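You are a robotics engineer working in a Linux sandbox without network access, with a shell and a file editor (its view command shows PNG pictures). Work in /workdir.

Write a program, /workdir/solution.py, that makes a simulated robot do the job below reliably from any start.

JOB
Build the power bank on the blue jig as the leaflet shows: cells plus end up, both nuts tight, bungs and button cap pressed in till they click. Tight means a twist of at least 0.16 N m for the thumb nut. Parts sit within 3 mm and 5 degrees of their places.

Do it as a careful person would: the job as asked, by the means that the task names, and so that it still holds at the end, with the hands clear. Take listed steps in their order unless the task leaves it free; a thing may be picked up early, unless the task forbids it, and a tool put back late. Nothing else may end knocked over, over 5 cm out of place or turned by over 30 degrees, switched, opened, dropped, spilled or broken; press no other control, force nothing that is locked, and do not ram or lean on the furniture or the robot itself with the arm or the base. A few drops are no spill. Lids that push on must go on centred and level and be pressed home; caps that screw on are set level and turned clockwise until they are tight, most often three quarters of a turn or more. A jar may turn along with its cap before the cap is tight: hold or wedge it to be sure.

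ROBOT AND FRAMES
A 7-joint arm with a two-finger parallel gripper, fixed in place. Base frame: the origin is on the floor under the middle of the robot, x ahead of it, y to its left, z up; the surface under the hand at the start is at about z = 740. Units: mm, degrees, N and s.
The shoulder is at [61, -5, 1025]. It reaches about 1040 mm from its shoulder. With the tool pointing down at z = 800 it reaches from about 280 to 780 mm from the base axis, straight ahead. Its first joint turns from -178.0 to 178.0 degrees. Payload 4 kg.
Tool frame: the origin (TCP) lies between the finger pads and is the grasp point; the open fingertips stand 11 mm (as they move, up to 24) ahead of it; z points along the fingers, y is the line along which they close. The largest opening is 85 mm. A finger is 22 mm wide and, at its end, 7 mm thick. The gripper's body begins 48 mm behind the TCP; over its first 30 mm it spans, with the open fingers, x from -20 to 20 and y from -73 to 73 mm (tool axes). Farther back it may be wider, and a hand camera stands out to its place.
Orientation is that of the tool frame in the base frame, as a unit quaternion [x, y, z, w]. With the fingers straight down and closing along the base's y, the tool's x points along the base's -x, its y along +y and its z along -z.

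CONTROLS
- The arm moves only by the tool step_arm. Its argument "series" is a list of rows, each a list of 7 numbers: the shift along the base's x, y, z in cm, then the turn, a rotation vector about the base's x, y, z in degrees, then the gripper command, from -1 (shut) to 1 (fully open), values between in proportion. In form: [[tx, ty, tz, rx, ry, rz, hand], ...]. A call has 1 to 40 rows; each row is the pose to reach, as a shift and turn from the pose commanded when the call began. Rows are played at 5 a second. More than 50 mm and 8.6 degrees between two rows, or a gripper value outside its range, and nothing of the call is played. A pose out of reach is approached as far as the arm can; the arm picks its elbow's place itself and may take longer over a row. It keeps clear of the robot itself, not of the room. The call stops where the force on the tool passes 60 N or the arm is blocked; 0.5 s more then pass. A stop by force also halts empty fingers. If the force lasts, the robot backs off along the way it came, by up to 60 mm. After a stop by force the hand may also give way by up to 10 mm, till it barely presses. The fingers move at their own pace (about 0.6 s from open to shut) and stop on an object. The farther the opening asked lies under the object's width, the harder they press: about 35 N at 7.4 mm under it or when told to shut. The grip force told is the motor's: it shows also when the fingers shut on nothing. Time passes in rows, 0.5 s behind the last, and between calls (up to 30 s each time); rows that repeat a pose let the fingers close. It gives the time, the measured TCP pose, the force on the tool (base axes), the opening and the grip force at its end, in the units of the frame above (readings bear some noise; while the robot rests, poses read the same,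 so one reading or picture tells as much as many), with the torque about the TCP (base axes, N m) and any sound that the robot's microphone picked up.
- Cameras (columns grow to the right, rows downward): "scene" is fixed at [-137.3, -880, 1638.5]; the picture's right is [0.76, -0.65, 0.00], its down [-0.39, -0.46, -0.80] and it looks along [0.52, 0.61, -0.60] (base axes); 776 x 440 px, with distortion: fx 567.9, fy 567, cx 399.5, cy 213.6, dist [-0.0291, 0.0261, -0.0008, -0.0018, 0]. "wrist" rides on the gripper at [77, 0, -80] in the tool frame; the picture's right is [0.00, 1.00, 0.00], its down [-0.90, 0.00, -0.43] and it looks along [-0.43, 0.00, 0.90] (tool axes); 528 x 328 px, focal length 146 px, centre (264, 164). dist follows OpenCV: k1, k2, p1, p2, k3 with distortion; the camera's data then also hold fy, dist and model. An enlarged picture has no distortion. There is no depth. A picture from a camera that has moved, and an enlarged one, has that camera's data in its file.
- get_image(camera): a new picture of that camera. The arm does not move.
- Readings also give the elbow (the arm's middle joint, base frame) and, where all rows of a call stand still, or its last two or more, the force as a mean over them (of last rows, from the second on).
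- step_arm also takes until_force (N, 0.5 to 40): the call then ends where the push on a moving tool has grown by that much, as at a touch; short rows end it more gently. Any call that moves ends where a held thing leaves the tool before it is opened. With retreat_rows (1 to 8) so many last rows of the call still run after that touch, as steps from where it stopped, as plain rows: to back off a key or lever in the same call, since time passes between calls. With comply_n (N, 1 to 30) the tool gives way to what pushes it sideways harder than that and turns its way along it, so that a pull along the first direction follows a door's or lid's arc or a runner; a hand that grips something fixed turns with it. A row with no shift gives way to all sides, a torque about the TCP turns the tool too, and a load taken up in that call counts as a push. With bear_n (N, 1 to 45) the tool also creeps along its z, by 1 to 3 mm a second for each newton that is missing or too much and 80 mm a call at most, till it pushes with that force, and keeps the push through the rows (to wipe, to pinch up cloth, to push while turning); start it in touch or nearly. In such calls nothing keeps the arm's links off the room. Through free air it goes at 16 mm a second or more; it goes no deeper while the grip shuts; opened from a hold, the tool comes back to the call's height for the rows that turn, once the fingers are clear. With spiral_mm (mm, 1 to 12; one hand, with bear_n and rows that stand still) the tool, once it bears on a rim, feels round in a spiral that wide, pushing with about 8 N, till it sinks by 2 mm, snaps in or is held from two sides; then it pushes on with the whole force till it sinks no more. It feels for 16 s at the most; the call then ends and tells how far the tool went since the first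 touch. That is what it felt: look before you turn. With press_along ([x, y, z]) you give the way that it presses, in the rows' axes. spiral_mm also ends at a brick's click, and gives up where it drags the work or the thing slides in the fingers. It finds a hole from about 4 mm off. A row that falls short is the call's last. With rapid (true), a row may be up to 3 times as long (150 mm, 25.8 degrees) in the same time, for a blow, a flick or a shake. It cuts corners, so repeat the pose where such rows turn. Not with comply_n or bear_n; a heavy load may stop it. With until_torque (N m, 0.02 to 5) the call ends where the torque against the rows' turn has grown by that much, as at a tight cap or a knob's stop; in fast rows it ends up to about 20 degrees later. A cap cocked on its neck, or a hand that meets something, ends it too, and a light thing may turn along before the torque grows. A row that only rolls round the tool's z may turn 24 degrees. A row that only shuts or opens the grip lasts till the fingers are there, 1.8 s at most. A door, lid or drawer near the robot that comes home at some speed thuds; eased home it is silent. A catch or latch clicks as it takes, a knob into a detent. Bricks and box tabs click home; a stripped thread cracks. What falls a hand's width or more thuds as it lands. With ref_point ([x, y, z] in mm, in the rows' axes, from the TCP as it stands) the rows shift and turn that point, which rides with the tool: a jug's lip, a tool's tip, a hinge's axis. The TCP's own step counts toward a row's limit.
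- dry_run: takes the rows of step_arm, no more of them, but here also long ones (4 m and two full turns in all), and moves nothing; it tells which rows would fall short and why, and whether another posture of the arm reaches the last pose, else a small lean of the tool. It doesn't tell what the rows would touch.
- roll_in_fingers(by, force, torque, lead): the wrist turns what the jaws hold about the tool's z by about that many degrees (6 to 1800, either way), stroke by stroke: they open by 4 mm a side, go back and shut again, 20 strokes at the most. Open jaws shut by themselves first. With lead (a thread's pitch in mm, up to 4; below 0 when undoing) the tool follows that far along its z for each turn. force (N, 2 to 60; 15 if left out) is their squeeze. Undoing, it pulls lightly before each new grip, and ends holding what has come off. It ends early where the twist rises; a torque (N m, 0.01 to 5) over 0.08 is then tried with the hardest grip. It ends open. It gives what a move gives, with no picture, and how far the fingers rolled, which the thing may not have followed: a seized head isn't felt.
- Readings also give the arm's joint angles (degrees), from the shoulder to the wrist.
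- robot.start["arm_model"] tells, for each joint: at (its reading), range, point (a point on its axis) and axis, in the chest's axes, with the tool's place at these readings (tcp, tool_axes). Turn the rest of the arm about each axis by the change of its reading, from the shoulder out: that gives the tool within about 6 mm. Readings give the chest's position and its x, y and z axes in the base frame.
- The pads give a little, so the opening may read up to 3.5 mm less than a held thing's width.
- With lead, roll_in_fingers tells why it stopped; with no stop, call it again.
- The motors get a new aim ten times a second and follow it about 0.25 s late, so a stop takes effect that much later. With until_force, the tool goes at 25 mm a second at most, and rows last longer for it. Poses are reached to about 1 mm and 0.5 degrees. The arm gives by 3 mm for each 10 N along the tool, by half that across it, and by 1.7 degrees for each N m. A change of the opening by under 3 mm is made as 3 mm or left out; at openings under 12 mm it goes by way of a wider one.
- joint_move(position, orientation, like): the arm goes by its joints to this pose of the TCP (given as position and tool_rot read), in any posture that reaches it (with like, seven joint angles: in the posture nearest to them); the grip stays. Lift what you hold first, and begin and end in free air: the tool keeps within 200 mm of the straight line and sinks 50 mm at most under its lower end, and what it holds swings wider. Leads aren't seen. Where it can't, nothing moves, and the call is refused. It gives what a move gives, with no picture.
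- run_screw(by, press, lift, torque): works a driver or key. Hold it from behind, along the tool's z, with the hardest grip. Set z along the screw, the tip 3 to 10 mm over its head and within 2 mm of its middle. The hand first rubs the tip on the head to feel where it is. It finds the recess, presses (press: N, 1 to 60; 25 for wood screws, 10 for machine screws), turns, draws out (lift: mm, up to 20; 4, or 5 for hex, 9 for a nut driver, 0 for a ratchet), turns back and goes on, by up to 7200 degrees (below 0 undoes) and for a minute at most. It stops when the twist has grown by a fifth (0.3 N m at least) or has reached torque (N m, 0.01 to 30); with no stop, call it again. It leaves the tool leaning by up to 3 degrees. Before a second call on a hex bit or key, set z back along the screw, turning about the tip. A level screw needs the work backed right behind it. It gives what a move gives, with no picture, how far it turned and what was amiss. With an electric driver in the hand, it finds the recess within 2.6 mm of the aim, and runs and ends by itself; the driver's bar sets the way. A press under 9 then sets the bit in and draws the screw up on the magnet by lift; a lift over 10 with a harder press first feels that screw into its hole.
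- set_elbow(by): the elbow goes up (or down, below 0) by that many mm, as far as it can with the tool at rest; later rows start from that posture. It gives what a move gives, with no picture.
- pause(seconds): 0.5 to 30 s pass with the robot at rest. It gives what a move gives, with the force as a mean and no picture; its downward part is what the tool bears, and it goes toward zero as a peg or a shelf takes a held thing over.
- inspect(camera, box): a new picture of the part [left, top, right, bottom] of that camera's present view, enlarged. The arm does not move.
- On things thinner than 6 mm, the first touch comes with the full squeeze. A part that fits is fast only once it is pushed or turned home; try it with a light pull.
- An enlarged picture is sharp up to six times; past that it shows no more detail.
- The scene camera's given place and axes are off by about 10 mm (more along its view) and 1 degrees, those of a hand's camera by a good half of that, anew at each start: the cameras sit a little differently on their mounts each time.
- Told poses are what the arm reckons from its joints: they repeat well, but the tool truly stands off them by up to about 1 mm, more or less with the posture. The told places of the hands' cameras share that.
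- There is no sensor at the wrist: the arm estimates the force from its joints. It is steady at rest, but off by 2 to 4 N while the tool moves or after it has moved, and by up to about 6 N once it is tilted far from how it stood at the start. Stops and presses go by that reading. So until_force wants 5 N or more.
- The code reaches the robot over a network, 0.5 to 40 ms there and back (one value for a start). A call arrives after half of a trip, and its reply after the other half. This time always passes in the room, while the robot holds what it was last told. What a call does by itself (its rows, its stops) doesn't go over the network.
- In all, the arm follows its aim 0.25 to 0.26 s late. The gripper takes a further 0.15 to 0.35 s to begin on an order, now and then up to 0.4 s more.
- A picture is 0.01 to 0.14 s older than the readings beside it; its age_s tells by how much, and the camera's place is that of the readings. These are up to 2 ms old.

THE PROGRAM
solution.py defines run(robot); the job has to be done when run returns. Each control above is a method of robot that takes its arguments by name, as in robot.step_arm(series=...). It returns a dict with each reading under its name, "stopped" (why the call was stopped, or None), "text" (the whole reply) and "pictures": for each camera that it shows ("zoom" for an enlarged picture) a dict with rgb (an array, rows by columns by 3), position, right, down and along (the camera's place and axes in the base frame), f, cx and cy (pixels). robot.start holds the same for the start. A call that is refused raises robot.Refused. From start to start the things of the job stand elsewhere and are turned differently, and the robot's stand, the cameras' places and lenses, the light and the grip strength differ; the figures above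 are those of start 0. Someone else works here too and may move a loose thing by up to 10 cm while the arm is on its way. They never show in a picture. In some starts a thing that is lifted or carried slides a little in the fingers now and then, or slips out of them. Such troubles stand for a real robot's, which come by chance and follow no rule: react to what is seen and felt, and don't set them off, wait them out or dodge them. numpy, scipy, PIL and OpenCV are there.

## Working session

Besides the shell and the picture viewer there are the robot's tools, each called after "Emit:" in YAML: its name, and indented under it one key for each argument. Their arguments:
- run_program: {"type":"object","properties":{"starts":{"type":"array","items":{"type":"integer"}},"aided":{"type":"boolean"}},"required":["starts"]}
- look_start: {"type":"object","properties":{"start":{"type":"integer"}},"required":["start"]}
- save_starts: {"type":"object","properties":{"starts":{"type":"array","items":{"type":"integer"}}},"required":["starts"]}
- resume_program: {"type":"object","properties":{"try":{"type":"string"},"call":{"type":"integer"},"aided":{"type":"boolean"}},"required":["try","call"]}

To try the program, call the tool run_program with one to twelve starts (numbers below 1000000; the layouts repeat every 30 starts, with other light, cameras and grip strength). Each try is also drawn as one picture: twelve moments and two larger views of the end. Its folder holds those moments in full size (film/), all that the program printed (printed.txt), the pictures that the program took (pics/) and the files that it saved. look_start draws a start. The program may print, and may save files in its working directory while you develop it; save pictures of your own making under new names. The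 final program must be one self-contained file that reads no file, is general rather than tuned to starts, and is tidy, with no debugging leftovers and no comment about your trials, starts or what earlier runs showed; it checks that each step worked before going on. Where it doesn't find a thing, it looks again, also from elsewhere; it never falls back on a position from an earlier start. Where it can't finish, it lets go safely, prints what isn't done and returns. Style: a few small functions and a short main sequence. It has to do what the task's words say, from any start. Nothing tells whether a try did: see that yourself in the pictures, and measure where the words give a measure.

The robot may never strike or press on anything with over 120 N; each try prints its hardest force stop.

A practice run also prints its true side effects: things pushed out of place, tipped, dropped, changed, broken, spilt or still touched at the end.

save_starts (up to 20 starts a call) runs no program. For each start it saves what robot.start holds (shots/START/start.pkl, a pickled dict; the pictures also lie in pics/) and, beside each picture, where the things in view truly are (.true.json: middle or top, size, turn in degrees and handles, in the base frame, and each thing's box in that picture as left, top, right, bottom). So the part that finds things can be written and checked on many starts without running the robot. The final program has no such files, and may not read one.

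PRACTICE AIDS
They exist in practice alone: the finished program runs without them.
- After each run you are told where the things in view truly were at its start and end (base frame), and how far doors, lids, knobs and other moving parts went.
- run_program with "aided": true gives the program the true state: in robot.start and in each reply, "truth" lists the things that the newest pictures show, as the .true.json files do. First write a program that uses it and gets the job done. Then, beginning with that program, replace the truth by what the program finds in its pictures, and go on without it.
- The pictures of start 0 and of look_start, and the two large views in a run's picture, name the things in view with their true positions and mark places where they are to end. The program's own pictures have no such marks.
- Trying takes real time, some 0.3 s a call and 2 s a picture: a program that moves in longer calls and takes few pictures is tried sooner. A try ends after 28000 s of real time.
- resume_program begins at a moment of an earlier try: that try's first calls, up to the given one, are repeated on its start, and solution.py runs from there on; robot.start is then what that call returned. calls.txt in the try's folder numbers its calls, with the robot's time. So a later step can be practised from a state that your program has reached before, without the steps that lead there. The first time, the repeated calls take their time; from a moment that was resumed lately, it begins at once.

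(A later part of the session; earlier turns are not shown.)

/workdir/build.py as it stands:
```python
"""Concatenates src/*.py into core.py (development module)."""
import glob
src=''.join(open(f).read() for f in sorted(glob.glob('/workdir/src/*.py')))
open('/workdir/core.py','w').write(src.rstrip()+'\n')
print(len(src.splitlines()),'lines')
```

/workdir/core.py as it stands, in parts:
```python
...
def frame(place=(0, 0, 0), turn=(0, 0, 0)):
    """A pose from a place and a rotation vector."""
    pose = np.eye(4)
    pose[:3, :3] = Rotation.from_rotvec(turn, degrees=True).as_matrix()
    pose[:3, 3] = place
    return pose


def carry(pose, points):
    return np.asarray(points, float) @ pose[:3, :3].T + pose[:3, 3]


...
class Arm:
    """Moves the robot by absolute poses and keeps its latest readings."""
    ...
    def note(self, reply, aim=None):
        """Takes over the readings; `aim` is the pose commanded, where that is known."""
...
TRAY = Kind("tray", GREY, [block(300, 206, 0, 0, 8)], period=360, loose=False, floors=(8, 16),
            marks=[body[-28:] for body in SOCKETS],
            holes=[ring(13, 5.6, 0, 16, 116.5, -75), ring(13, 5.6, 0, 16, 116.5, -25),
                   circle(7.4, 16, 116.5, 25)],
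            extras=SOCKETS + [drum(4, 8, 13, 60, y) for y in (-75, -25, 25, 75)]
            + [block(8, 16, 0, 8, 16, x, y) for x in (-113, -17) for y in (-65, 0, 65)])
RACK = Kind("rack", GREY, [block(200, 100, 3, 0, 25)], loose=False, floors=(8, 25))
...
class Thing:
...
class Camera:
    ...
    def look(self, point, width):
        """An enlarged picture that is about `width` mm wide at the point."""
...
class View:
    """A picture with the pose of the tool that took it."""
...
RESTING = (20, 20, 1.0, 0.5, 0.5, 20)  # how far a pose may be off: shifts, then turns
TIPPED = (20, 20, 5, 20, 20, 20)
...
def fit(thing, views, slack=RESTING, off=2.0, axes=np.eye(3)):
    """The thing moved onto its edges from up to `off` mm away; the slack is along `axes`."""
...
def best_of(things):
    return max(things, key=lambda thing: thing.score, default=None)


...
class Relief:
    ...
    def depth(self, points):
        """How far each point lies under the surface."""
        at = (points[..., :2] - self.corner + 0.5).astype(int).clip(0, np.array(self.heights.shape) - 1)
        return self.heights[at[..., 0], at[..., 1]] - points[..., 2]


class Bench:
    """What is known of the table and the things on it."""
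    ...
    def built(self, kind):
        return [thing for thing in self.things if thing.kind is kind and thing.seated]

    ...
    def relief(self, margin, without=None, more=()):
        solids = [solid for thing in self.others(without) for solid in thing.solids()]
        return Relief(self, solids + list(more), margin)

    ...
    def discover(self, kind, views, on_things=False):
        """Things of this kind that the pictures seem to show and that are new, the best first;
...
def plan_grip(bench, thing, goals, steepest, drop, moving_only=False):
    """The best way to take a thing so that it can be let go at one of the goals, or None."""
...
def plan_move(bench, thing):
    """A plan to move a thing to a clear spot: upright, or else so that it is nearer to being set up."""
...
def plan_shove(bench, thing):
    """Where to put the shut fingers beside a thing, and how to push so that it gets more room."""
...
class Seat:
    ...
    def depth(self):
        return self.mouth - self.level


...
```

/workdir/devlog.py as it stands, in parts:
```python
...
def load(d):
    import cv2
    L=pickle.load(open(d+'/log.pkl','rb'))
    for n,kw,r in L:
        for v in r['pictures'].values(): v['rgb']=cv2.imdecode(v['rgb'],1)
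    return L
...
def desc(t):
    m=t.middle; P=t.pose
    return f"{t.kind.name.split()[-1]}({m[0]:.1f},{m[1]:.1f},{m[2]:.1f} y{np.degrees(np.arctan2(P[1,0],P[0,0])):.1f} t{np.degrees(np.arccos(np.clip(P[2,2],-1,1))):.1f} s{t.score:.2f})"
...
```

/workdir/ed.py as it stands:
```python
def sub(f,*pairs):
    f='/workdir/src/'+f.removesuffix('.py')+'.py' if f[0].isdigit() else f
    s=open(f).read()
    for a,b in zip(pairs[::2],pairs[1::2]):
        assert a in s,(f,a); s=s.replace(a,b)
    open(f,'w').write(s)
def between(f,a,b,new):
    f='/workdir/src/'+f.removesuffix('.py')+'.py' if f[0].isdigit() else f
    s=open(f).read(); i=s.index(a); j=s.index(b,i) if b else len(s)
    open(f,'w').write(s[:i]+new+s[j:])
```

View /tmp/m.png

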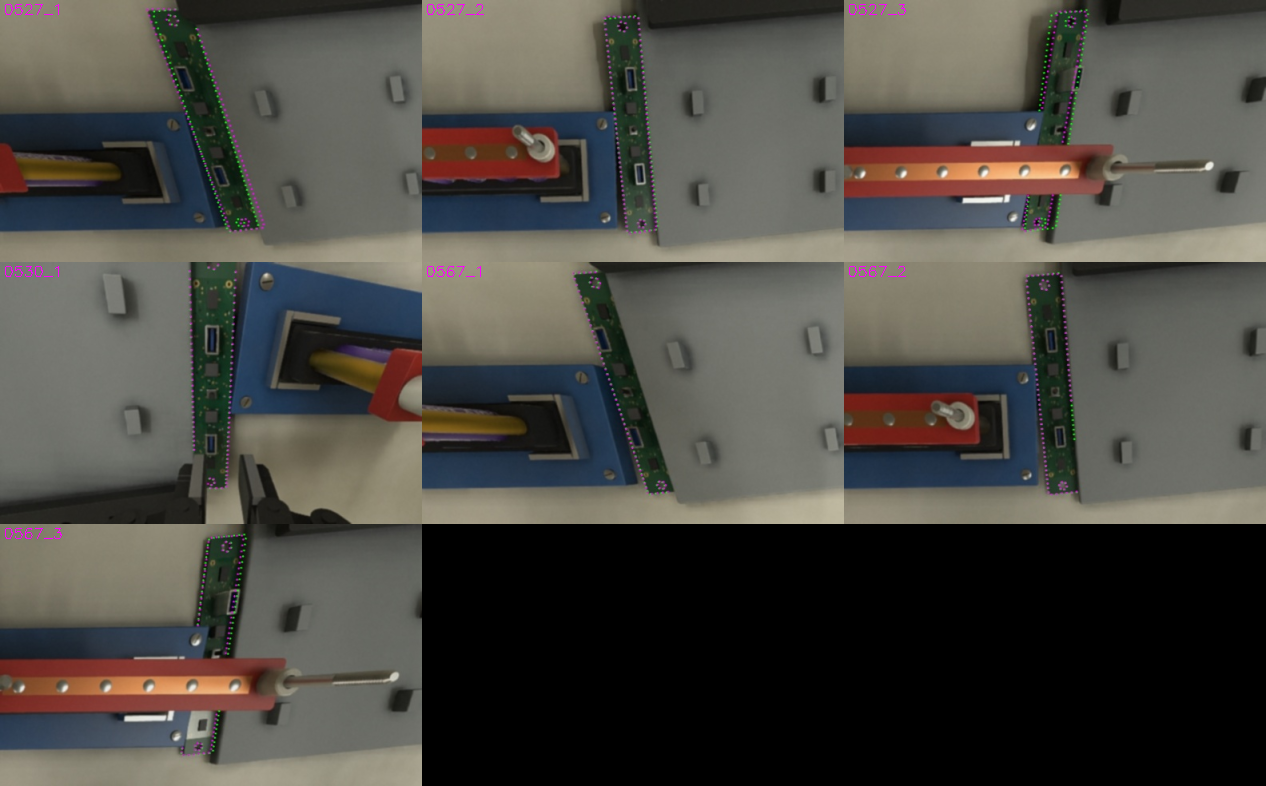

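```bash
cd /workdir && cat > t_chan.py <<'EOF'
import sys,time,pickle,types; sys.path.insert(0,'/workdir')
import numpy as np, core as C, off
from devlog import desc
S=pickle.load(open('runs/031_start164/checkpoints.pkl','rb'))[499]
b=C.Bench(types.SimpleNamespace()); b.things=[C.Thing(off.KINDS[k],p,s,z) for k,p,s,z in S['things']]; b.jig=b.things[0]; b.table,b.area=S['table'],S['area']
t=[t for t in b.things if t.kind is C.BOARD][0]; print(b.table,[desc(t) for t in b.things if t.kind in (C.JIG,C.TRAY,C.LID)])
g=b.built(C.CRADLE)[0].pose@C.frame((0,0,88)); seat=C.SEATS[5]
for m,roll in (((571.5,-13.4,741.5),5),((571.5,-13.4,741.5),-5),((571.5,-13.4,742),0),((576.2,-13,743.1),13.7),((576.2,-13,746.6),13.7)):
    t.pose=C.frame(m,(0,0,5))@C.frame(turn=(roll,0,0))@C.frame(-C.BOARD.middle); t0=time.time()
    p=C.plan_grip(b,t,[g],seat.steepest,seat.drop) or C.plan_move(b,t)
    try: s=C.plan_shove(b,t); s=(s[1].round(),s[0][:3,2].round(2),s[0][:3,3].round())
    except C.Trouble: s=None
    print(m,roll,p and (round(p.cost,1),p.width,p.play,p.held[:3,3].round(1),p.grasp[:3,2].round(2)),s,round(time.time()-t0,1))
r=b.relief(0,t)
for x in (500,540,580,603,640): print(x,''.join(' .:#'[int(np.digitize(r.depth(np.array([x,y,b.table])),(1,9,30)))] for y in range(10,-40,-1)))
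EOF
python t_chan.py
```

```text
739.6160909381541 ['jig(546.5,105.3,745.6 y90.1 t0.0 s0.72)', 'tray(606.1,-173.1,744.4 y-85.2 t0.9 s0.48)', 'lid(662.2,-102.5,760.0 y94.9 t0.1 s0.59)']
(571.5, -13.4, 741.5) 5 None None 42.2
(571.5, -13.4, 741.5) -5 None None 41.5
(571.5, -13.4, 742) 0 None (array([-36.,   0.,   0.]), array([-0.  , -0.71, -0.71]), array([660.,   7., 768.])) 43.7
(576.2, -13, 743.1) 13.7 None (array([-46.,   0.,   0.]), array([-0.  , -0.71, -0.71]), array([665.,   8., 768.])) 45.9
(576.2, -13, 746.6) 13.7 None (array([-46.,   0.,   0.]), array([-0.  , -0.42, -0.91]), array([665.,  -0., 775.])) 45.0
500                                           ::::::::
540 :::::::::::                           ::::::::::::
580 :::::::::::                        :::::::::::::::
603                                  :::::::::::::::::
640                               ::::::::::::::::::::
```

```bash
cd /workdir && cat > /tmp/e9.py <<'EOF'
import sys; sys.path.insert(0,'/workdir')
from ed import sub, between
sub('40_find','''TIPPED = (20, 20, 5, 20, 20, 20)
''','''TIPPED = (20, 20, 5, 20, 20, 20)
LEVEL = (20, 20, 0.01, 0.01, 0.01, 20)
''','''    return best_of(fit(Thing(kind, pose), views, TIPPED if leaning else RESTING, 2 * step + leaning)
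                   for _, pose in picks)
''','''    slack = TIPPED if leaning else LEVEL if kind in (TRAY, RACK) else RESTING
    return best_of(fit(Thing(kind, pose), views, slack, 2 * step + leaning) for _, pose in picks)
''')
sub('50_bench','''        view = self.camera.look(thing.middle, 45 + 1.5 * max(thing.kind.size))
''','''        corners, eye = carry(thing.pose, thing.kind.corners), (self.arm.pose @ self.camera.mount)[:3, 3]
        middle = np.average(corners, axis=0, weights=1 / norm(corners - eye, axis=1))
        view = self.camera.look(middle, 45 + 1.5 * max(thing.kind.size))
''')
EOF
python /tmp/e9.py && python build.py && cat > t_tray.py <<'EOF'
import sys,glob,pickle,types; sys.path.insert(0,'/workdir')
import numpy as np, core as C, cv2, off
from devlog import desc
from multiprocessing import Pool
T={150:((591,-285,-90),None),151:((528,-217,-89),(419,206,-104)),153:((591,-185,-90),(547,332,-84)),155:((597,-272,-89),(451,240,-99)),157:((513,-197,-76),(536,355,-90)),164:((606,-172,-85),(536,355,-90)),166:((591,-185,-90),(579,335,-84)),169:((641,-235,-90),(600,316,-93))}
def one(s):
    cv2.setNumThreads(1); d=f'/workdir/runs/031_start{s}'
    L=pickle.load(open(d+'/log.pkl','rb')); D=pickle.load(open(d+'/checkpoints.pkl','rb')); n=min(D); S=D[n]
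    arm=C.Arm(types.SimpleNamespace(start=L[0][2])); b=C.Bench(arm); cam=b.camera; cam.mount,cam.white=S['mount'],S['white']; V=[]
    for nm,kw,r in L[:n+1]:
        if 'position' in r: arm.note(r)
        if 'zoom' in r['pictures']: V.append(C.View(cam,{**r['pictures']['zoom'],'rgb':cv2.imdecode(r['pictures']['zoom']['rgb'],1)}))
    old=[C.Thing(off.KINDS[k],p,sc,z) for k,p,sc,z in S['things']]; b.things=old[:2]; b.jig=old[0]; b.table,b.area=S['table'],S['area']; o=str(s)
    for kind,tr in zip((C.TRAY,C.RACK),T[s]):
        t=b.discover(kind,V[-15:])[0]; b.things.append(t); p=[x for x in old if x.kind is kind][0]
        if tr: o+=f' | {kind.name} old {(p.middle[:2]-tr[:2]).round(1)} top {p.top-b.table:.1f} s{p.score:.2f} new {(t.middle[:2]-tr[:2]).round(1)} s{t.score:.2f}'
    return o
for o in Pool(2).imap(one,T): print(o)
EOF
python t_tray.py; sed -i 's/^g=b.built/tr=[x for x in b.things if x.kind is C.TRAY][0]; tr.pose=C.frame((*tr.middle[:2],b.table),(0,0,C.heading(tr.pose[:3,0])))\ng=b.built/; s/^for x in (500.*//' t_chan.py; python t_chan.py | tail -5
```

```text
1672 lines
150 | tray old [0.6 0.1] top 8.8 s0.50 new [ 0.7 -0.1] s0.49
151 | tray old [0.2 2. ] top 11.9 s0.63 new [0.4 1.3] s0.51 | rack old [-4.   1.1] top 24.8 s0.33 new [-4.   1.1] s0.33
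153 | tray old [0. 2.] top 9.2 s0.45 new [0.  1.6] s0.43 | rack old [-0.9  0.4] top 24.8 s0.53 new [-0.9  0.2] s0.52
155 | tray old [-0.8  0.5] top 9.4 s0.44 new [-0.8  1. ] s0.42 | rack old [-1.3  0.5] top 25.2 s0.38 new [-1.3  0.5] s0.38
157 | tray old [0.4 0.8] top 10.9 s0.59 new [ 0.5 -0.1] s0.56 | rack old [0.3 0.3] top 24.1 s0.65 new [ 0.2 -0.2] s0.58
164 | tray old [ 0.1 -1.1] top 11.3 s0.48 new [ 0.  -0.2] s0.50 | rack old [0.2 0.8] top 24.4 s0.61 new [0.1 0.7] s0.58
166 | tray old [-0.1  1.2] top 10.2 s0.48 new [-0.2  0.3] s0.47 | rack old [-1.1  0.4] top 24.6 s0.46 new [-1.2  0.4] s0.41
169 | tray old [0.6 0.5] top 9.1 s0.41 new [0.5 0. ] s0.42 | rack old [ 2.1 -1.4] top 24.3 s0.52 new [ 2.  -2.2] s0.42
(571.5, -13.4, 741.5) 5 (np.float64(10.0), 7.2, (6, 11), array([32. , -0. , 33.5]), array([-0.01,  0.09, -1.  ])) None 5.1
(571.5, -13.4, 741.5) -5 None None 42.0
(571.5, -13.4, 742) 0 (np.float64(13.8), 7.2, (6, 11), array([ 8.8, -0. , 51.3]), array([ 0.64,  0.06, -0.77])) (array([-36.,   0.,   0.]), array([-0.  , -0.71, -0.71]), array([660.,   7., 768.])) 2.3
(576.2, -13, 743.1) 13.7 None (array([-46.,   0.,   0.]), array([-0.  , -0.42, -0.91]), array([665.,  -0., 771.])) 42.5
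(576.2, -13, 746.6) 13.7 (np.float64(8.3), 7.2, (11, 11), array([32. , -0. , 31.5]), array([-0.02,  0.24, -0.97])) (array([-46.,   0.,   0.]), array([-0.  , -0.42, -0.91]), array([665.,  -0., 775.])) 5.1
```

```bash
cd /workdir; ls; cat dev_solution.py; python build.py; python mkfinal.py; wc -l core.py final.py
```

```text
__pycache__
build.py
collect.py
core.py
crop.py
dev_solution.py
devlog.py
ds.py
ed.py
ends.py
exp.py
final.py
fixck.py
jl.py
lg.py
meas.py
mkfinal.py
ml.py
mont.py
off.py
old
pics
resume.py
resume.txt
runs
shots
solution.py
src
st.py
start0
stress.py
t1.py
t2.py
t_cal.py
t_cal2.py
t_chain.py
t_chan.py
t_disc.py
t_elbow.py
t_far.py
t_fing.py
t_fing2.py
t_flip.py
t_ik.py
t_meas.py
t_plan.py
t_print.py
t_print2.py
t_res.py
t_show.py
t_slide.py
t_slips.py
t_tray.py
t_tumble.py
tr.py
tt.sh
vs.py
import sys,os,time,pickle,traceback
sys.path.insert(0,'/workdir')
import devlog, core, cv2
cv2.setNumThreads(1)
MODE='stress'
def run(robot):
    r=devlog.Logged(robot)
    try:
        if robot.start['time_s']<1: __import__(MODE).run(r)
        else:
            import resume; resume.run(r)
    except RuntimeError as e: print(e)
    except Exception: traceback.print_exc(file=sys.stdout)
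    finally: r.save()
1672 lines
1641 lines; longer than 110: []
unused local scan score
unused local scan score
unused local spots layer
unused local spots layer
unused arg press_in plan
  1672 core.py
  1641 final.py
  3313 total
```

```bash
cd /workdir; sed -n 1,520p final.py
```

```text
"""Builds the power bank on its jig.

The hand camera surveys the table, and models of the parts are fitted to the edges in its
pictures. Each part is looked at closely, taken with a grip that suits both its spot and its
seat, measured in the hand, put in by feel and checked. Units: mm, degrees and N; poses are
4 x 4 matrices in the base frame.
"""
from contextlib import contextmanager, suppress
from copy import copy
from dataclasses import dataclass, field
from functools import lru_cache
from itertools import islice, product

import cv2
import numpy as np
from numpy.linalg import inv, norm
from scipy.spatial import ConvexHull
from scipy.spatial.transform import Rotation


class Trouble(Exception):
    """A step did not work."""


# ---------------------------------------------------------------- geometry

UP = np.array([0.0, 0.0, 1.0])


def frame(place=(0, 0, 0), turn=(0, 0, 0)):
    """A pose from a place and a rotation vector."""
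    pose = np.eye(4)
    pose[:3, :3] = Rotation.from_rotvec(turn, degrees=True).as_matrix()
    pose[:3, 3] = place
    return pose


def carry(pose, points):
    return np.asarray(points, float) @ pose[:3, :3].T + pose[:3, 3]


def nudged(pose, shift=(0, 0, 0), turn=(0, 0, 0)):
    """The pose shifted, and turned about its own origin, both in the base's axes."""
    out = frame(pose[:3, 3] + shift, turn)
    out[:3, :3] = out[:3, :3] @ pose[:3, :3]
    return out


def turn_between(start, end):
    return Rotation.from_matrix(end[:3, :3] @ start[:3, :3].T).as_rotvec(degrees=True)


def shift_between(start, end):
    return end[:3, 3] - start[:3, 3]


def blend(start, end, share):
    return nudged(start, share * shift_between(start, end), share * turn_between(start, end))


def heading(vector):
    return np.degrees(np.arctan2(vector[..., 1], vector[..., 0]))


def wrapped(degrees):
    return (degrees + 180) % 360 - 180


def angle(a, b):
    return np.degrees(np.arccos(np.clip(a @ b / norm(a) / norm(b), -1, 1)))


def ring(length, width, radius, z, x=0.0, y=0.0):
    """A level rectangle with rounded corners."""
    quarter = np.repeat(np.arange(4), 7)
    a = (quarter + np.tile(np.linspace(0, 1, 7), 4)) * np.pi / 2
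    centres = np.array([(1, 1), (-1, 1), (-1, -1), (1, -1)])[quarter] * (
        length / 2 - radius, width / 2 - radius)
    return np.c_[centres + radius * np.c_[np.cos(a), np.sin(a)] + (x, y), np.full(28, z)]


def circle(diameter, z, x=0.0, y=0.0):
    return ring(diameter, diameter, diameter / 2, z, x, y)


def block(length, width, radius, low, high, x=0.0, y=0.0, bevel=0.0):
    """The corners of a convex body with a rounded footprint and bevelled rims."""
    inner = (length - 2 * bevel, width - 2 * bevel, max(radius - bevel, 0))
    return np.vstack([ring(*inner, low, x, y), ring(length, width, radius, low + bevel, x, y),
                      ring(length, width, radius, high - bevel, x, y), ring(*inner, high, x, y)])


def facing(outline, eye):
    """How squarely a flat outline faces the eye: 1 head on, below 0 from behind."""
    normal, sight = np.cross(outline[7] - outline[0], outline[14] - outline[7]), eye - outline[0]
    return normal @ sight / norm(normal) / norm(sight)


def faces(solid):
    """The planes that bound a convex body."""
    return np.unique(ConvexHull(solid).equations.round(5), axis=0)


def drum(diameter, low, high, x=0.0, y=0.0, bevel=0.0):
    return block(diameter, diameter, diameter / 2, low, high, x, y, bevel)


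# ---------------------------------------------------------------- the arm

SHOULDER = np.array([60.0, 0.0, 1025.0])
UPPER_ARM, FOREARM, WRIST_TO_TCP = 420.8, 314.3, 310.0
WIDEST = 85.0


def tool_pose(place, yaw, lean=0.0):
    """Fingers down, the camera's side heading `yaw`, the fingers leaning to that side."""
    return frame(place, (0, 0, yaw)) @ frame(turn=(180, 0, 0)) @ frame(turn=(0, lean, 0))


def bearing(place):
    return heading(place - SHOULDER)


def twist(tool):
    """How far the camera's side is turned from facing away from the robot."""
    return wrapped(heading(tool[..., :3, 1]) + 90 - bearing(tool[..., :3, 3]))


def wrist(tool):
    return tool[..., :3, 3] - WRIST_TO_TCP * tool[..., :3, 2] - SHOULDER


def posture(tools):
    """The joint angles for each pose, with the elbow straight up and the forearm least rolled."""
    at = wrist(tools)
    reach = ((at ** 2).sum(-1) - UPPER_ARM ** 2 - FOREARM ** 2) / (2 * UPPER_ARM * FOREARM)
    base, elbow = np.arctan2(at[..., 1], at[..., 0]), np.arccos(reach.clip(-1, 1))
    shoulder = (np.arctan2(norm(at[..., :2], axis=-1), at[..., 2])
                - np.arctan2(FOREARM * np.sin(elbow), UPPER_ARM + FOREARM * np.cos(elbow)))
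    forearm = Rotation.from_euler("ZY", np.stack([base, shoulder + elbow], -1)).as_matrix()
    hand = (tools[..., :3, :3].swapaxes(-1, -2) @ forearm).T
    side = np.copysign(1, hand[0, 2])
    return np.degrees([base, shoulder, 0 * base, elbow, -np.arctan2(side * hand[1, 2], side * hand[0, 2]),
                       side * np.arccos(hand[2, 2].clip(-1, 1)),
                       np.arctan2(side * hand[2, 1], side * hand[2, 0])])


def tool_at(joints):
    """The tool's pose at these joint angles."""
    pose = frame(SHOULDER, UP * joints[0])
    for bend, length, roll in zip(joints[1::2], (UPPER_ARM, FOREARM, WRIST_TO_TCP), joints[2::2]):
        pose = pose @ frame(turn=(0, bend, 0)) @ frame(UP * length, -UP * roll)
    return pose @ frame(turn=UP * 180)


def strain(tools):
    """How near each pose is to the arm's limits: 0 is easy, 1 and more is out of reach."""
    at, (*_, elbow, _, bend, spin) = wrist(tools), abs(posture(tools))
    return np.max([(norm(at + 40 * UP, axis=-1) - 675) / 40, (220 - norm(at[..., :2], axis=-1)) / 100,
                   (elbow - 130) / 10, (bend - 95) / 15, (30 - bend) / 20, (spin - 120) / 50],
                  axis=0).clip(0)


def reachable(tool, out=np.inf):
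    """The pose moved toward the robot or away from it, as little as brings it within the arm's
    limits and no farther out than `out`."""
    place, shifts = (tool[:3, 3] - SHOULDER) * (1, 1, 0), np.array(sorted(range(-500, 201, 2), key=abs))
    poses = np.repeat(tool[None], len(shifts), 0)
    poses[:, :3, 3] += shifts[:, None] * place / norm(place)
    elbow, _, bend = abs(posture(poses)[3:6])
    return poses[np.argmax((elbow > 26) & (elbow < 142) & (bend < 112) & (norm(place) + shifts < out))]


def climb(tool, points, level, far):
    """Poses that take these points in the tool frame up to `level`; for a far way, also
    in from the table's far side."""
    rises = np.linspace(0, max(0, level - carry(tool, points)[:, 2].min()), 4)[1:]
    poses = [reachable(nudged(tool, UP * rise)) for rise in rises]
    return poses + [reachable(poses[-1], 630)] * bool(far)


def fingertips(opening):
    """How far the fingertips stand ahead of the TCP."""
    return np.sqrt(57.15 ** 2 - (opening / 2 - 6) ** 2) - 32.55


def hand_boxes(opening):
    """The hand as boxes in the tool frame, each by its least and greatest corner."""
    half, tip = opening / 2, fingertips(opening)
    finger = [((-11, half, tip - 38), (11, half + 7, tip)),
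              ((-8, half + 7, tip - 38), (8, half + 14, tip - 5)),
              ((-14, half, tip - 52), (14, half + 30, tip - 36)),
              ((-19, 0.5 * half + 3, -90), (19, 64 + 0.22 * half, tip - 48))]
    pairs = [box for (x0, y0, z0), (x1, y1, z1) in finger
             for box in (((x0, y0, z0), (x1, y1, z1)), ((x0, -y1, z0), (x1, -y0, z1)))]
    body = [((-20, -42, -100), (20, 42, -48)), ((-45, -45, -350), (45, 45, -100)),
            ((62, -15, -120), (99, 15, -81)), ((-53, -20, -130), (-20, 20, -84)),
            ((35, -8, -135), (62, 8, -105)), ((35, -48, -180), (82, 48, -135))]
    return np.array(pairs + body, float)


@lru_cache
def hand_points(*openings):
    """Points all over the hand at these openings, those of the fingers first."""
    points = []
    for k, boxes in enumerate(zip(*map(hand_boxes, openings))):
        for low, high in np.unique(boxes, axis=0):
            counts = ((high - low) / (3.5 if k < 4 else 4.8 if low[2] > -200 else 11)).astype(int) + 2
            grid = np.array(list(product(*map(np.linspace, low, high, counts))))
            points.append(grid[(np.isclose(grid, low) | np.isclose(grid, high)).any(1)])
    return np.vstack(points).astype(np.float32)


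class Arm:
    """Moves the robot by absolute poses and keeps its latest readings."""

    def __init__(self, robot):
        self.robot, self.asked, self.sounds = robot, WIDEST, []
        self.note(robot.start)

    def note(self, reply, aim=None):
        """Takes over the readings; `aim` is the pose commanded, where that is known."""
        self.reply, self.opening = reply, reply["opening"]
        self.sounds += [reply.get("heard")]
        self.pose = frame(reply["position"],
                          Rotation.from_quat(reply["tool_rot"]).as_rotvec(degrees=True))
        lost = aim is None or norm(shift_between(aim, self.pose)) > 1.2
        self.aim = self.pose if lost else blend(aim, self.pose, 0.25)
        return reply

    @property
    def gripping(self):
        return self.opening > self.asked + min(1 + self.asked, 3)

    def near(self, pose):
        return norm(shift_between(pose, self.pose)) < 5 and norm(turn_between(pose, self.pose)) < 3

    def move(self, *poses, opening=None, step=40.0, rest=1, **stops):
        """Goes through the poses in straight rows, until it falls short or is stopped;
        returns why it was stopped."""
        self.asked = self.asked if opening is None else float(np.clip(opening, 0, WIDEST))
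        path = [self.aim]
        for pose in poses:
            start = path[-1]
            count = int(max(norm(shift_between(start, pose)) / step,
                            norm(turn_between(start, pose)) / 8) + 0.999)
            path += [blend(start, pose, (k + 1) / count) for k in range(count)]
        path = path[1:] + path[-1:] * max(rest, len(path) == 1)
        start, size = self.aim, 40 if stops else 20
        for first in range(0, len(path), size):
            part = path[first:first + size]
            rows = [[*(shift_between(start, pose) / 10), *turn_between(start, pose),
                     2 * self.asked / WIDEST - 1] for pose in part]
            reply = self.robot.step_arm(series=np.array(rows).tolist(), **stops)
            start = part[-1]
            self.note(reply, None if reply["stopped"] else start)
            if reply["stopped"] or not self.near(start):
                return reply["stopped"]

    def go(self, *poses, **options):
        """A move through free air."""
        if self.move(*poses, **options):
            raise Trouble(self.reply["stopped"].split(";")[0])

    def travel(self, goal, points, level, opening=None):
        """Goes to a pose while these points of the hand and its load pass above `level`.
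        If the arm doesn't get there, or only in a contorted way, it takes a fresh posture."""
        for last in (False, True):
            rise, fall = (climb(pose, points, level, norm(shift_between(self.aim, goal)[:2]) > 150)
                          for pose in (self.aim, goal))
            over = [climb(pose, points, level, False)[-1] for pose in self.arc(rise[-1], fall[-1])]
            self.go(*rise, *over, *fall[::-1], goal, opening=opening)
            if last or self.near(goal) and abs(self.reply["joint angles"] - posture(goal)).max() < 50:
                return self.near(goal)
            self.go(*climb(self.aim, points, level + 30, True))
            with suppress(self.robot.Refused):
                self.unwind(climb(goal, points, level + 30, True)[-1], points, level + 30)

    def arc(self, *ends):
        """Poses from one to another that lead round the robot's base and don't wind up the wrist."""
        polar = np.array([(bearing(pose[:3, 3]), norm((pose[:3, 3] - SHOULDER)[:2]), pose[2, 3],
                           twist(pose)) for pose in ends])
        last_joint = self.reply["joint angles"][-1]
        polar[0, 3] = last_joint + wrapped(polar[0, 3] - last_joint)
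        tilts = [frame(turn=(0, 0, -around - turned)) @ pose
                 for pose, (around, _, _, turned) in zip(ends, polar)]
        for share in np.linspace(0, 1, int(abs(polar[1] - polar[0])[[0, 3]].max() / 15) + 2):
            around, out, z, turned = polar[0] + share * (polar[1] - polar[0])
            pose = frame(turn=(0, 0, around + turned)) @ blend(*tilts, share)
            pose[:3, 3] = carry(frame(SHOULDER * (1, 1, 0), (0, 0, around)), (out, 0, z))
            yield pose

    def unwind(self, goal, points, level):
        """Goes by the joints, bit by bit, to the best posture for a pose high in the air."""
        start, end = np.array(self.reply["joint angles"]), posture(goal)
        count = int(max(abs(end - start) / (40, 30, 40, 30, 40, 30, 150))) + 1
        for joints in np.linspace(start, end, count + 1)[1:]:
            pose = climb(tool_at(joints), points, level, True)[-1]
            self.note(self.robot.joint_move(
                position=pose[:3, 3].tolist(), like=joints.tolist(),
                orientation=Rotation.from_matrix(pose[:3, :3]).as_quat().tolist()))
            if self.reply["stopped"]:
                raise Trouble(self.reply["stopped"].split(";")[0])

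    def lower(self, tool, *heights, force=6):
        """Lowers the tool by feel through these heights above a pose, slowly near each of them;
        returns the height at which it ended."""
        path = {round(height + near, 1) for height in heights for near in range(-2, 3)
                if heights[-1] <= height + near < self.aim[2, 3] - tool[2, 3] - 0.5}
        self.move(*(nudged(tool, UP * height) for height in sorted(path, reverse=True)),
                  step=4, until_force=force)
        return self.pose[2, 3] - tool[2, 3]


# ---------------------------------------------------------------- what the things look like

def tinted(hue, least, most=2.0):
    """Rates pixels by their hue and saturation, where the table counts as white."""
    def rate(rgb):
        red, green, blue = cv2.split(rgb)
        strength, shade = cv2.cartToPolar(red - (green + blue) / 2, 0.866 * (green - blue))
        strength /= cv2.max(cv2.max(red, green), blue) + 0.1
        return (np.clip(2 - abs(wrapped(np.degrees(shade) - hue)) / 18, 0, 1)
                * np.clip(np.minimum(strength / least - 0.5, 3 - 2 * strength / most), 0, 1))
    return rate


def dark(rgb):
    return np.clip((0.55 - cv2.max(rgb[..., 0], cv2.max(rgb[..., 1], rgb[..., 2]))) / 0.25, 0, 1)


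def pale(rgb):
    return 4 * np.log(rgb[..., 1] + 0.1) - 3 * GREY(rgb)


def deep_blue(rgb):
    """Full for a bung's blue, half for the jig's."""
    return (BLUE(rgb) + np.clip(6 * tinted(219, 0.53)(rgb) - 2.6, 0, 1)) / 2


def circles(diameter, z, *places):
    return [circle(diameter, z, x) for x in places or (0,)]


def both_ends(height, *rings):
    """The rings on top, and the same on the underside."""
    return [*rings, *((points * (1, 1, -1) + (0, 0, height))[::-1] for points in rings)]


ON_SIDE, ON_END, OVER = (90, 0, 0), (0, 90, 0), (180, 0, 0)


@dataclass(eq=False)
class Kind:
    """A model whose origin is the middle of its underside, with x along its length."""
    name: str
    colour: object                             # rates pixels; None for bare steel
    bodies: list                               # convex bodies that make its silhouette
    marks: list = field(default_factory=list)  # flat outlines, seen where they run anticlockwise, or bodies
    holes: list = field(default_factory=list)  # marks that are darker within
    extras: list = field(default_factory=list)  # more bodies, that only stand in the way
    count: int = 1
    period: int = 180    # it looks the same after this turn about z; 0 if it is round
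    flips: bool = False    # either end may be up
    loose: bool = True
    tumbles: tuple = ()  # the turns that lay it on the other sides that it can rest on
    floors: tuple = ()   # the heights at which other things rest on it
    grip: tuple = (0, 0, 0)  # the width to grip, and from what height to what height
    badge: object = None     # points that lack its colour, but only when it is the right way up

    def __post_init__(self):
        self.corners, self.hull = np.vstack(self.bodies), np.vstack(self.bodies + self.extras * self.loose)
        self.size = np.ptp(self.corners, axis=0).tolist()
        self.middle = (self.corners.min(0) + self.corners.max(0)) / 2
        self.flip = frame(self.middle, OVER) @ frame(-self.middle)

    def twins(self):
        """The turns about its middle that leave it the same."""
        return np.array([frame(turn=UP * spin) @ flip for flip in (np.eye(4), self.flip)[:1 + self.flips]
                         for spin in range(0, 360, self.period or 15)])

    def resting(self, turn):
        """Its pose when it is turned so and touches a level floor, its middle over the origin."""
        points, middle = carry(frame(turn=turn), self.hull), carry(frame(turn=turn), self.middle)
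        return frame((-middle[0], -middle[1], -points[:, 2].min()), turn)

    def rests(self, leaning=False):
        """The ways it can rest or lean on a level floor, each with its period about the vertical."""
        if leaning:
            return [(self.resting(carry(frame(turn=UP * way), (tilt, 0, 0))), 360) for tilt in range(
                20, 90 if self.flips else 170, 25) for way in range(0, self.period or 1, 45)]
        return [(self.resting(turn), self.period if max(turn) % 180 == 0 else 180 if self.flips else 360)
                for turn in ((0, 0, 0), *self.tumbles)]


RODS, PITCH = (-69, 69), 0.8
STEEL = [drum(5, 24, 120, x) for x in RODS]
POCKETS = (-52.5, -31.5, -10.5, 10.5, 31.5, 52.5)
SLOTS, PORT = (-32, 32), 7.2  # where the board's ports are, and how wide
BLUE, GREY = tinted(219, 0.25), tinted(220, 0.06, 0.22)
SOCKETS = [block(23.5, 15.5, 0, 8, 16, 116.5, -75), block(23.5, 15.5, 0, 8, 16, 116.5, -25),
           drum(16.5, 8, 16, 116.5, 25)]
SLOPE = frame(turn=(120, 0, 0))  # the leaflet leans back; it is known by its blue panel

JIG = Kind("jig", BLUE, [block(209.2, 84.5, 0, 0, 12)], loose=False, floors=(12,),
           marks=[ring(209.2, 84.5, 0, 12), *(ring(5.4, 43.6, 0, 19.7, x) for x in (-82.1, 82.1)),
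                  *(ring(29.8, 5.4, 0, 19.7, x, y) for x in (-64.6, 64.6) for y in (-19.1, 19.1)),
                  *(circle(7.6, 13.8, x, y) for x in (-95.9, 95.9) for y in (-33.4, 33.4))],
           extras=[block(36, 44, 0, 12, 21, x) for x in (-67, 67)])
TRAY = Kind("tray", GREY, [block(300, 206, 0, 0, 8)], period=360, loose=False, floors=(8, 16),
            marks=[body[-28:] for body in SOCKETS],
            holes=[ring(13, 5.6, 0, 16, 116.5, -75), ring(13, 5.6, 0, 16, 116.5, -25),
                   circle(7.4, 16, 116.5, 25)],
            extras=SOCKETS + [drum(4, 8, 13, 60, y) for y in (-75, -25, 25, 75)]
            + [block(8, 16, 0, 8, 16, x, y) for x in (-113, -17) for y in (-65, 0, 65)])
RACK = Kind("rack", GREY, [block(200, 100, 3, 0, 25)], loose=False, floors=(8, 25))
LEAFLET = Kind("leaflet", BLUE, [carry(SLOPE, block(150, 60.3, 0, 0, 0.2, 0, 45))], period=360,
               loose=False, extras=[carry(SLOPE, block(420, 30, 0, 0, 40, 121, up))
                                    for up in range(15, 300, 30)])
CRADLE = Kind("cradle", dark, [block(158, 32, 3, 0, 10), block(152, 26, 2, 10, 24)],
              marks=circles(18.9, 24, *POCKETS) + STEEL, extras=STEEL,
              grip=(26, 11, 24), tumbles=[(97, 0, 0)])
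CELL = Kind("cell", tinted(258, 0.16), [drum(18.2, 0, 64.5, bevel=0.7)], count=6, period=0,
            marks=[circle(15.4, 64.6), circle(7.8, 65)], grip=(18.3, 0, 64.5),
            tumbles=[ON_SIDE, OVER], badge=circle(11.5, 64.5))
PILLAR = Kind("pillar", tinted(42, 0.3), [drum(11.6, 0, 46, bevel=0.6)], count=2, period=0,
              holes=both_ends(46, circle(6, 46)), flips=True, grip=(11.6, 0, 46), tumbles=[ON_SIDE])
BAR = Kind("contact bar", tinted(3, 0.22), [block(150, 24, 2, 0, 9)],
           marks=both_ends(9, *circles(6.2, 9, *RODS)), grip=(24, 0, 9), tumbles=[OVER, ON_SIDE],
           badge=np.vstack(circles(2, 9, *POCKETS)))
SPACER = Kind("spacer", pale, [drum(11.7, 0, 9, bevel=0.4)], count=2, period=0, flips=True,
              marks=both_ends(9, circle(11, 9)), holes=both_ends(9, circle(6, 9)),
              grip=(11.7, 0, 9), tumbles=[ON_SIDE])
BOARD = Kind("board", tinted(148, 0.14), [block(150, 24, 1, 0, 1.8)],
             marks=both_ends(1.8, *circles(6.1, 1.8, *RODS)), grip=(24, 0, 1.8), tumbles=[OVER, (130, 0, 0)],
             extras=[block(36, 8, 0, 1.8, 9), *(block(14.6, PORT - 4, 0, 1.8, 12, x) for x in SLOTS)],
             badge=np.vstack(circles(3, 1.8, -52, *SLOTS, 52, -15, 15)))
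SLEEVE = Kind("sleeve", tinted(23, 0.3), [block(158, 32, 2.8, 0, 91)],
              marks=both_ends(91, ring(154, 28, 1, 91)), grip=(32, 0, 91), tumbles=[ON_SIDE],
              badge=carry(frame(54.5 * UP, ON_SIDE), np.vstack(circles(3, 16, *range(-33, 34, 6)))))
LID = Kind("lid", dark, [block(158, 32, 3, 0, 8)], grip=(32, 0, 8), tumbles=[ON_SIDE],
           marks=both_ends(8, *circles(6.1, 8, *RODS), circle(7.4, 8),
                           *(ring(13.2, 5.6, 0, 8, x) for x in SLOTS)))
NUT = Kind("thumb nut", None, [drum(22.4, 0, 12, bevel=0.8)], count=2, period=0,
           marks=both_ends(12, circle(20.8, 12)), holes=both_ends(12, circle(5.5, 12)),
           grip=(22.4, 0, 12), tumbles=[ON_SIDE])
CAP = Kind("button cap", tinted(54, 0.3), [drum(14, 6, 16.4, bevel=1.2), drum(6.9, 0, 7)],
           marks=[circle(11.6, 16.4), circle(6.9, 0)[::-1]], period=0, grip=(14, 6, 16.4),
           tumbles=[ON_SIDE, OVER])
BUNG = Kind("bung", deep_blue, [block(19, 12, 1.8, 7, 16, bevel=0.9), block(12.5, 4.7, 0, 0, 8)],
            marks=[ring(12.5, 4.7, 0, 0)[::-1]], count=2, grip=(12, 7, 16),
            tumbles=[ON_SIDE, ON_END, OVER])
FLAT = (BAR, BOARD, LID)
FINGERS = Kind("fingers", None, [carry(frame((0, y, -7.9), (90, 0, 0)), block(21.9, 38.6, 4.5, -3.25, 3.25))
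                                 for y in (-46.1, 46.1)])
ROD = Kind("rod", None, [drum(5, 100, 120, bevel=0.9)], period=0)


@dataclass(eq=False)
class Thing:
    kind: Kind
    pose: np.ndarray
    score: float = 0.0
    seated: bool = False
    held: np.ndarray = None  # its pose in the tool frame while it is in the hand

    @property
    def middle(self):
        return carry(self.pose, self.kind.middle)

    @property
    def bottom(self):
        return carry(self.pose, self.kind.hull)[:, 2].min()

    @property
    def top(self):
        return carry(self.pose, self.kind.corners)[:, 2].max()

    def gap(self, point):
        """How far a point lies beside the thing, seen from above; below 0 if it lies within."""
        outline = ConvexHull(carry(self.pose, self.kind.corners)[:, :2]).equations
        return max(outline @ (*point[:2], 1))

    def matches(self, pose):
        """Whether it is at this pose, or looks so."""
        return any(norm(shift_between(twin, pose)) < 2.5 and norm(turn_between(twin, pose)) < 9
                   for twin in self.pose @ self.kind.twins())

    def turned(self, turn):
        return Thing(self.kind, frame(self.middle, turn) @ frame(-self.middle) @ self.pose)

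    def levelled(self):
        """The thing turned about its middle onto the side that is nearest to facing down."""
        up = self.pose[2, :3]
        sides = np.vstack([np.eye(3), [up * (1, 1, 0) / (norm(up[:2]) + 1e-9) * (not self.kind.period)]])
        side = max([*sides, *-sides], key=lambda side: side @ up)
        turn = Rotation.align_vectors([UP], [self.pose[:3, :3] @ side])[0].as_rotvec(degrees=True)
        return self.turned(turn)

    def shifts(self):
        """The thing, and if it is long also shifted along itself, where a fit may settle apart."""
        return [Thing(self.kind, self.pose @ frame((x, 0, 0)))
                for x in ((0, -6, 6, -21, 21, -42, 42) if self.kind.size[0] > 100 else (0,))]

    def tilts(self):
        """The thing, which is long, tipped in various ways on the floor that it rests on."""
        along, bottom = self.pose[:3, 0], self.bottom
        for roll, pitch in product((0, -12, 12, -28, 28), (0, -7, 7, -16, 16)):
            thing = self.turned(roll * along + pitch * np.cross(UP, along))
            yield Thing(self.kind, nudged(thing.pose, UP * (bottom - thing.bottom)))

    def solids(self):
        return [carry(self.pose, body) for body in self.kind.bodies + self.kind.extras]


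# ---------------------------------------------------------------- the hand camera

MOUNT = np.array([[0, -0.90286, -0.42993, 77], [1, 0, 0, 0],
                  [0, -0.42993, 0.90286, -80], [0, 0, 0, 1]])
FOCAL, PICTURE = 145.6, np.array([528.0, 328.0])
```

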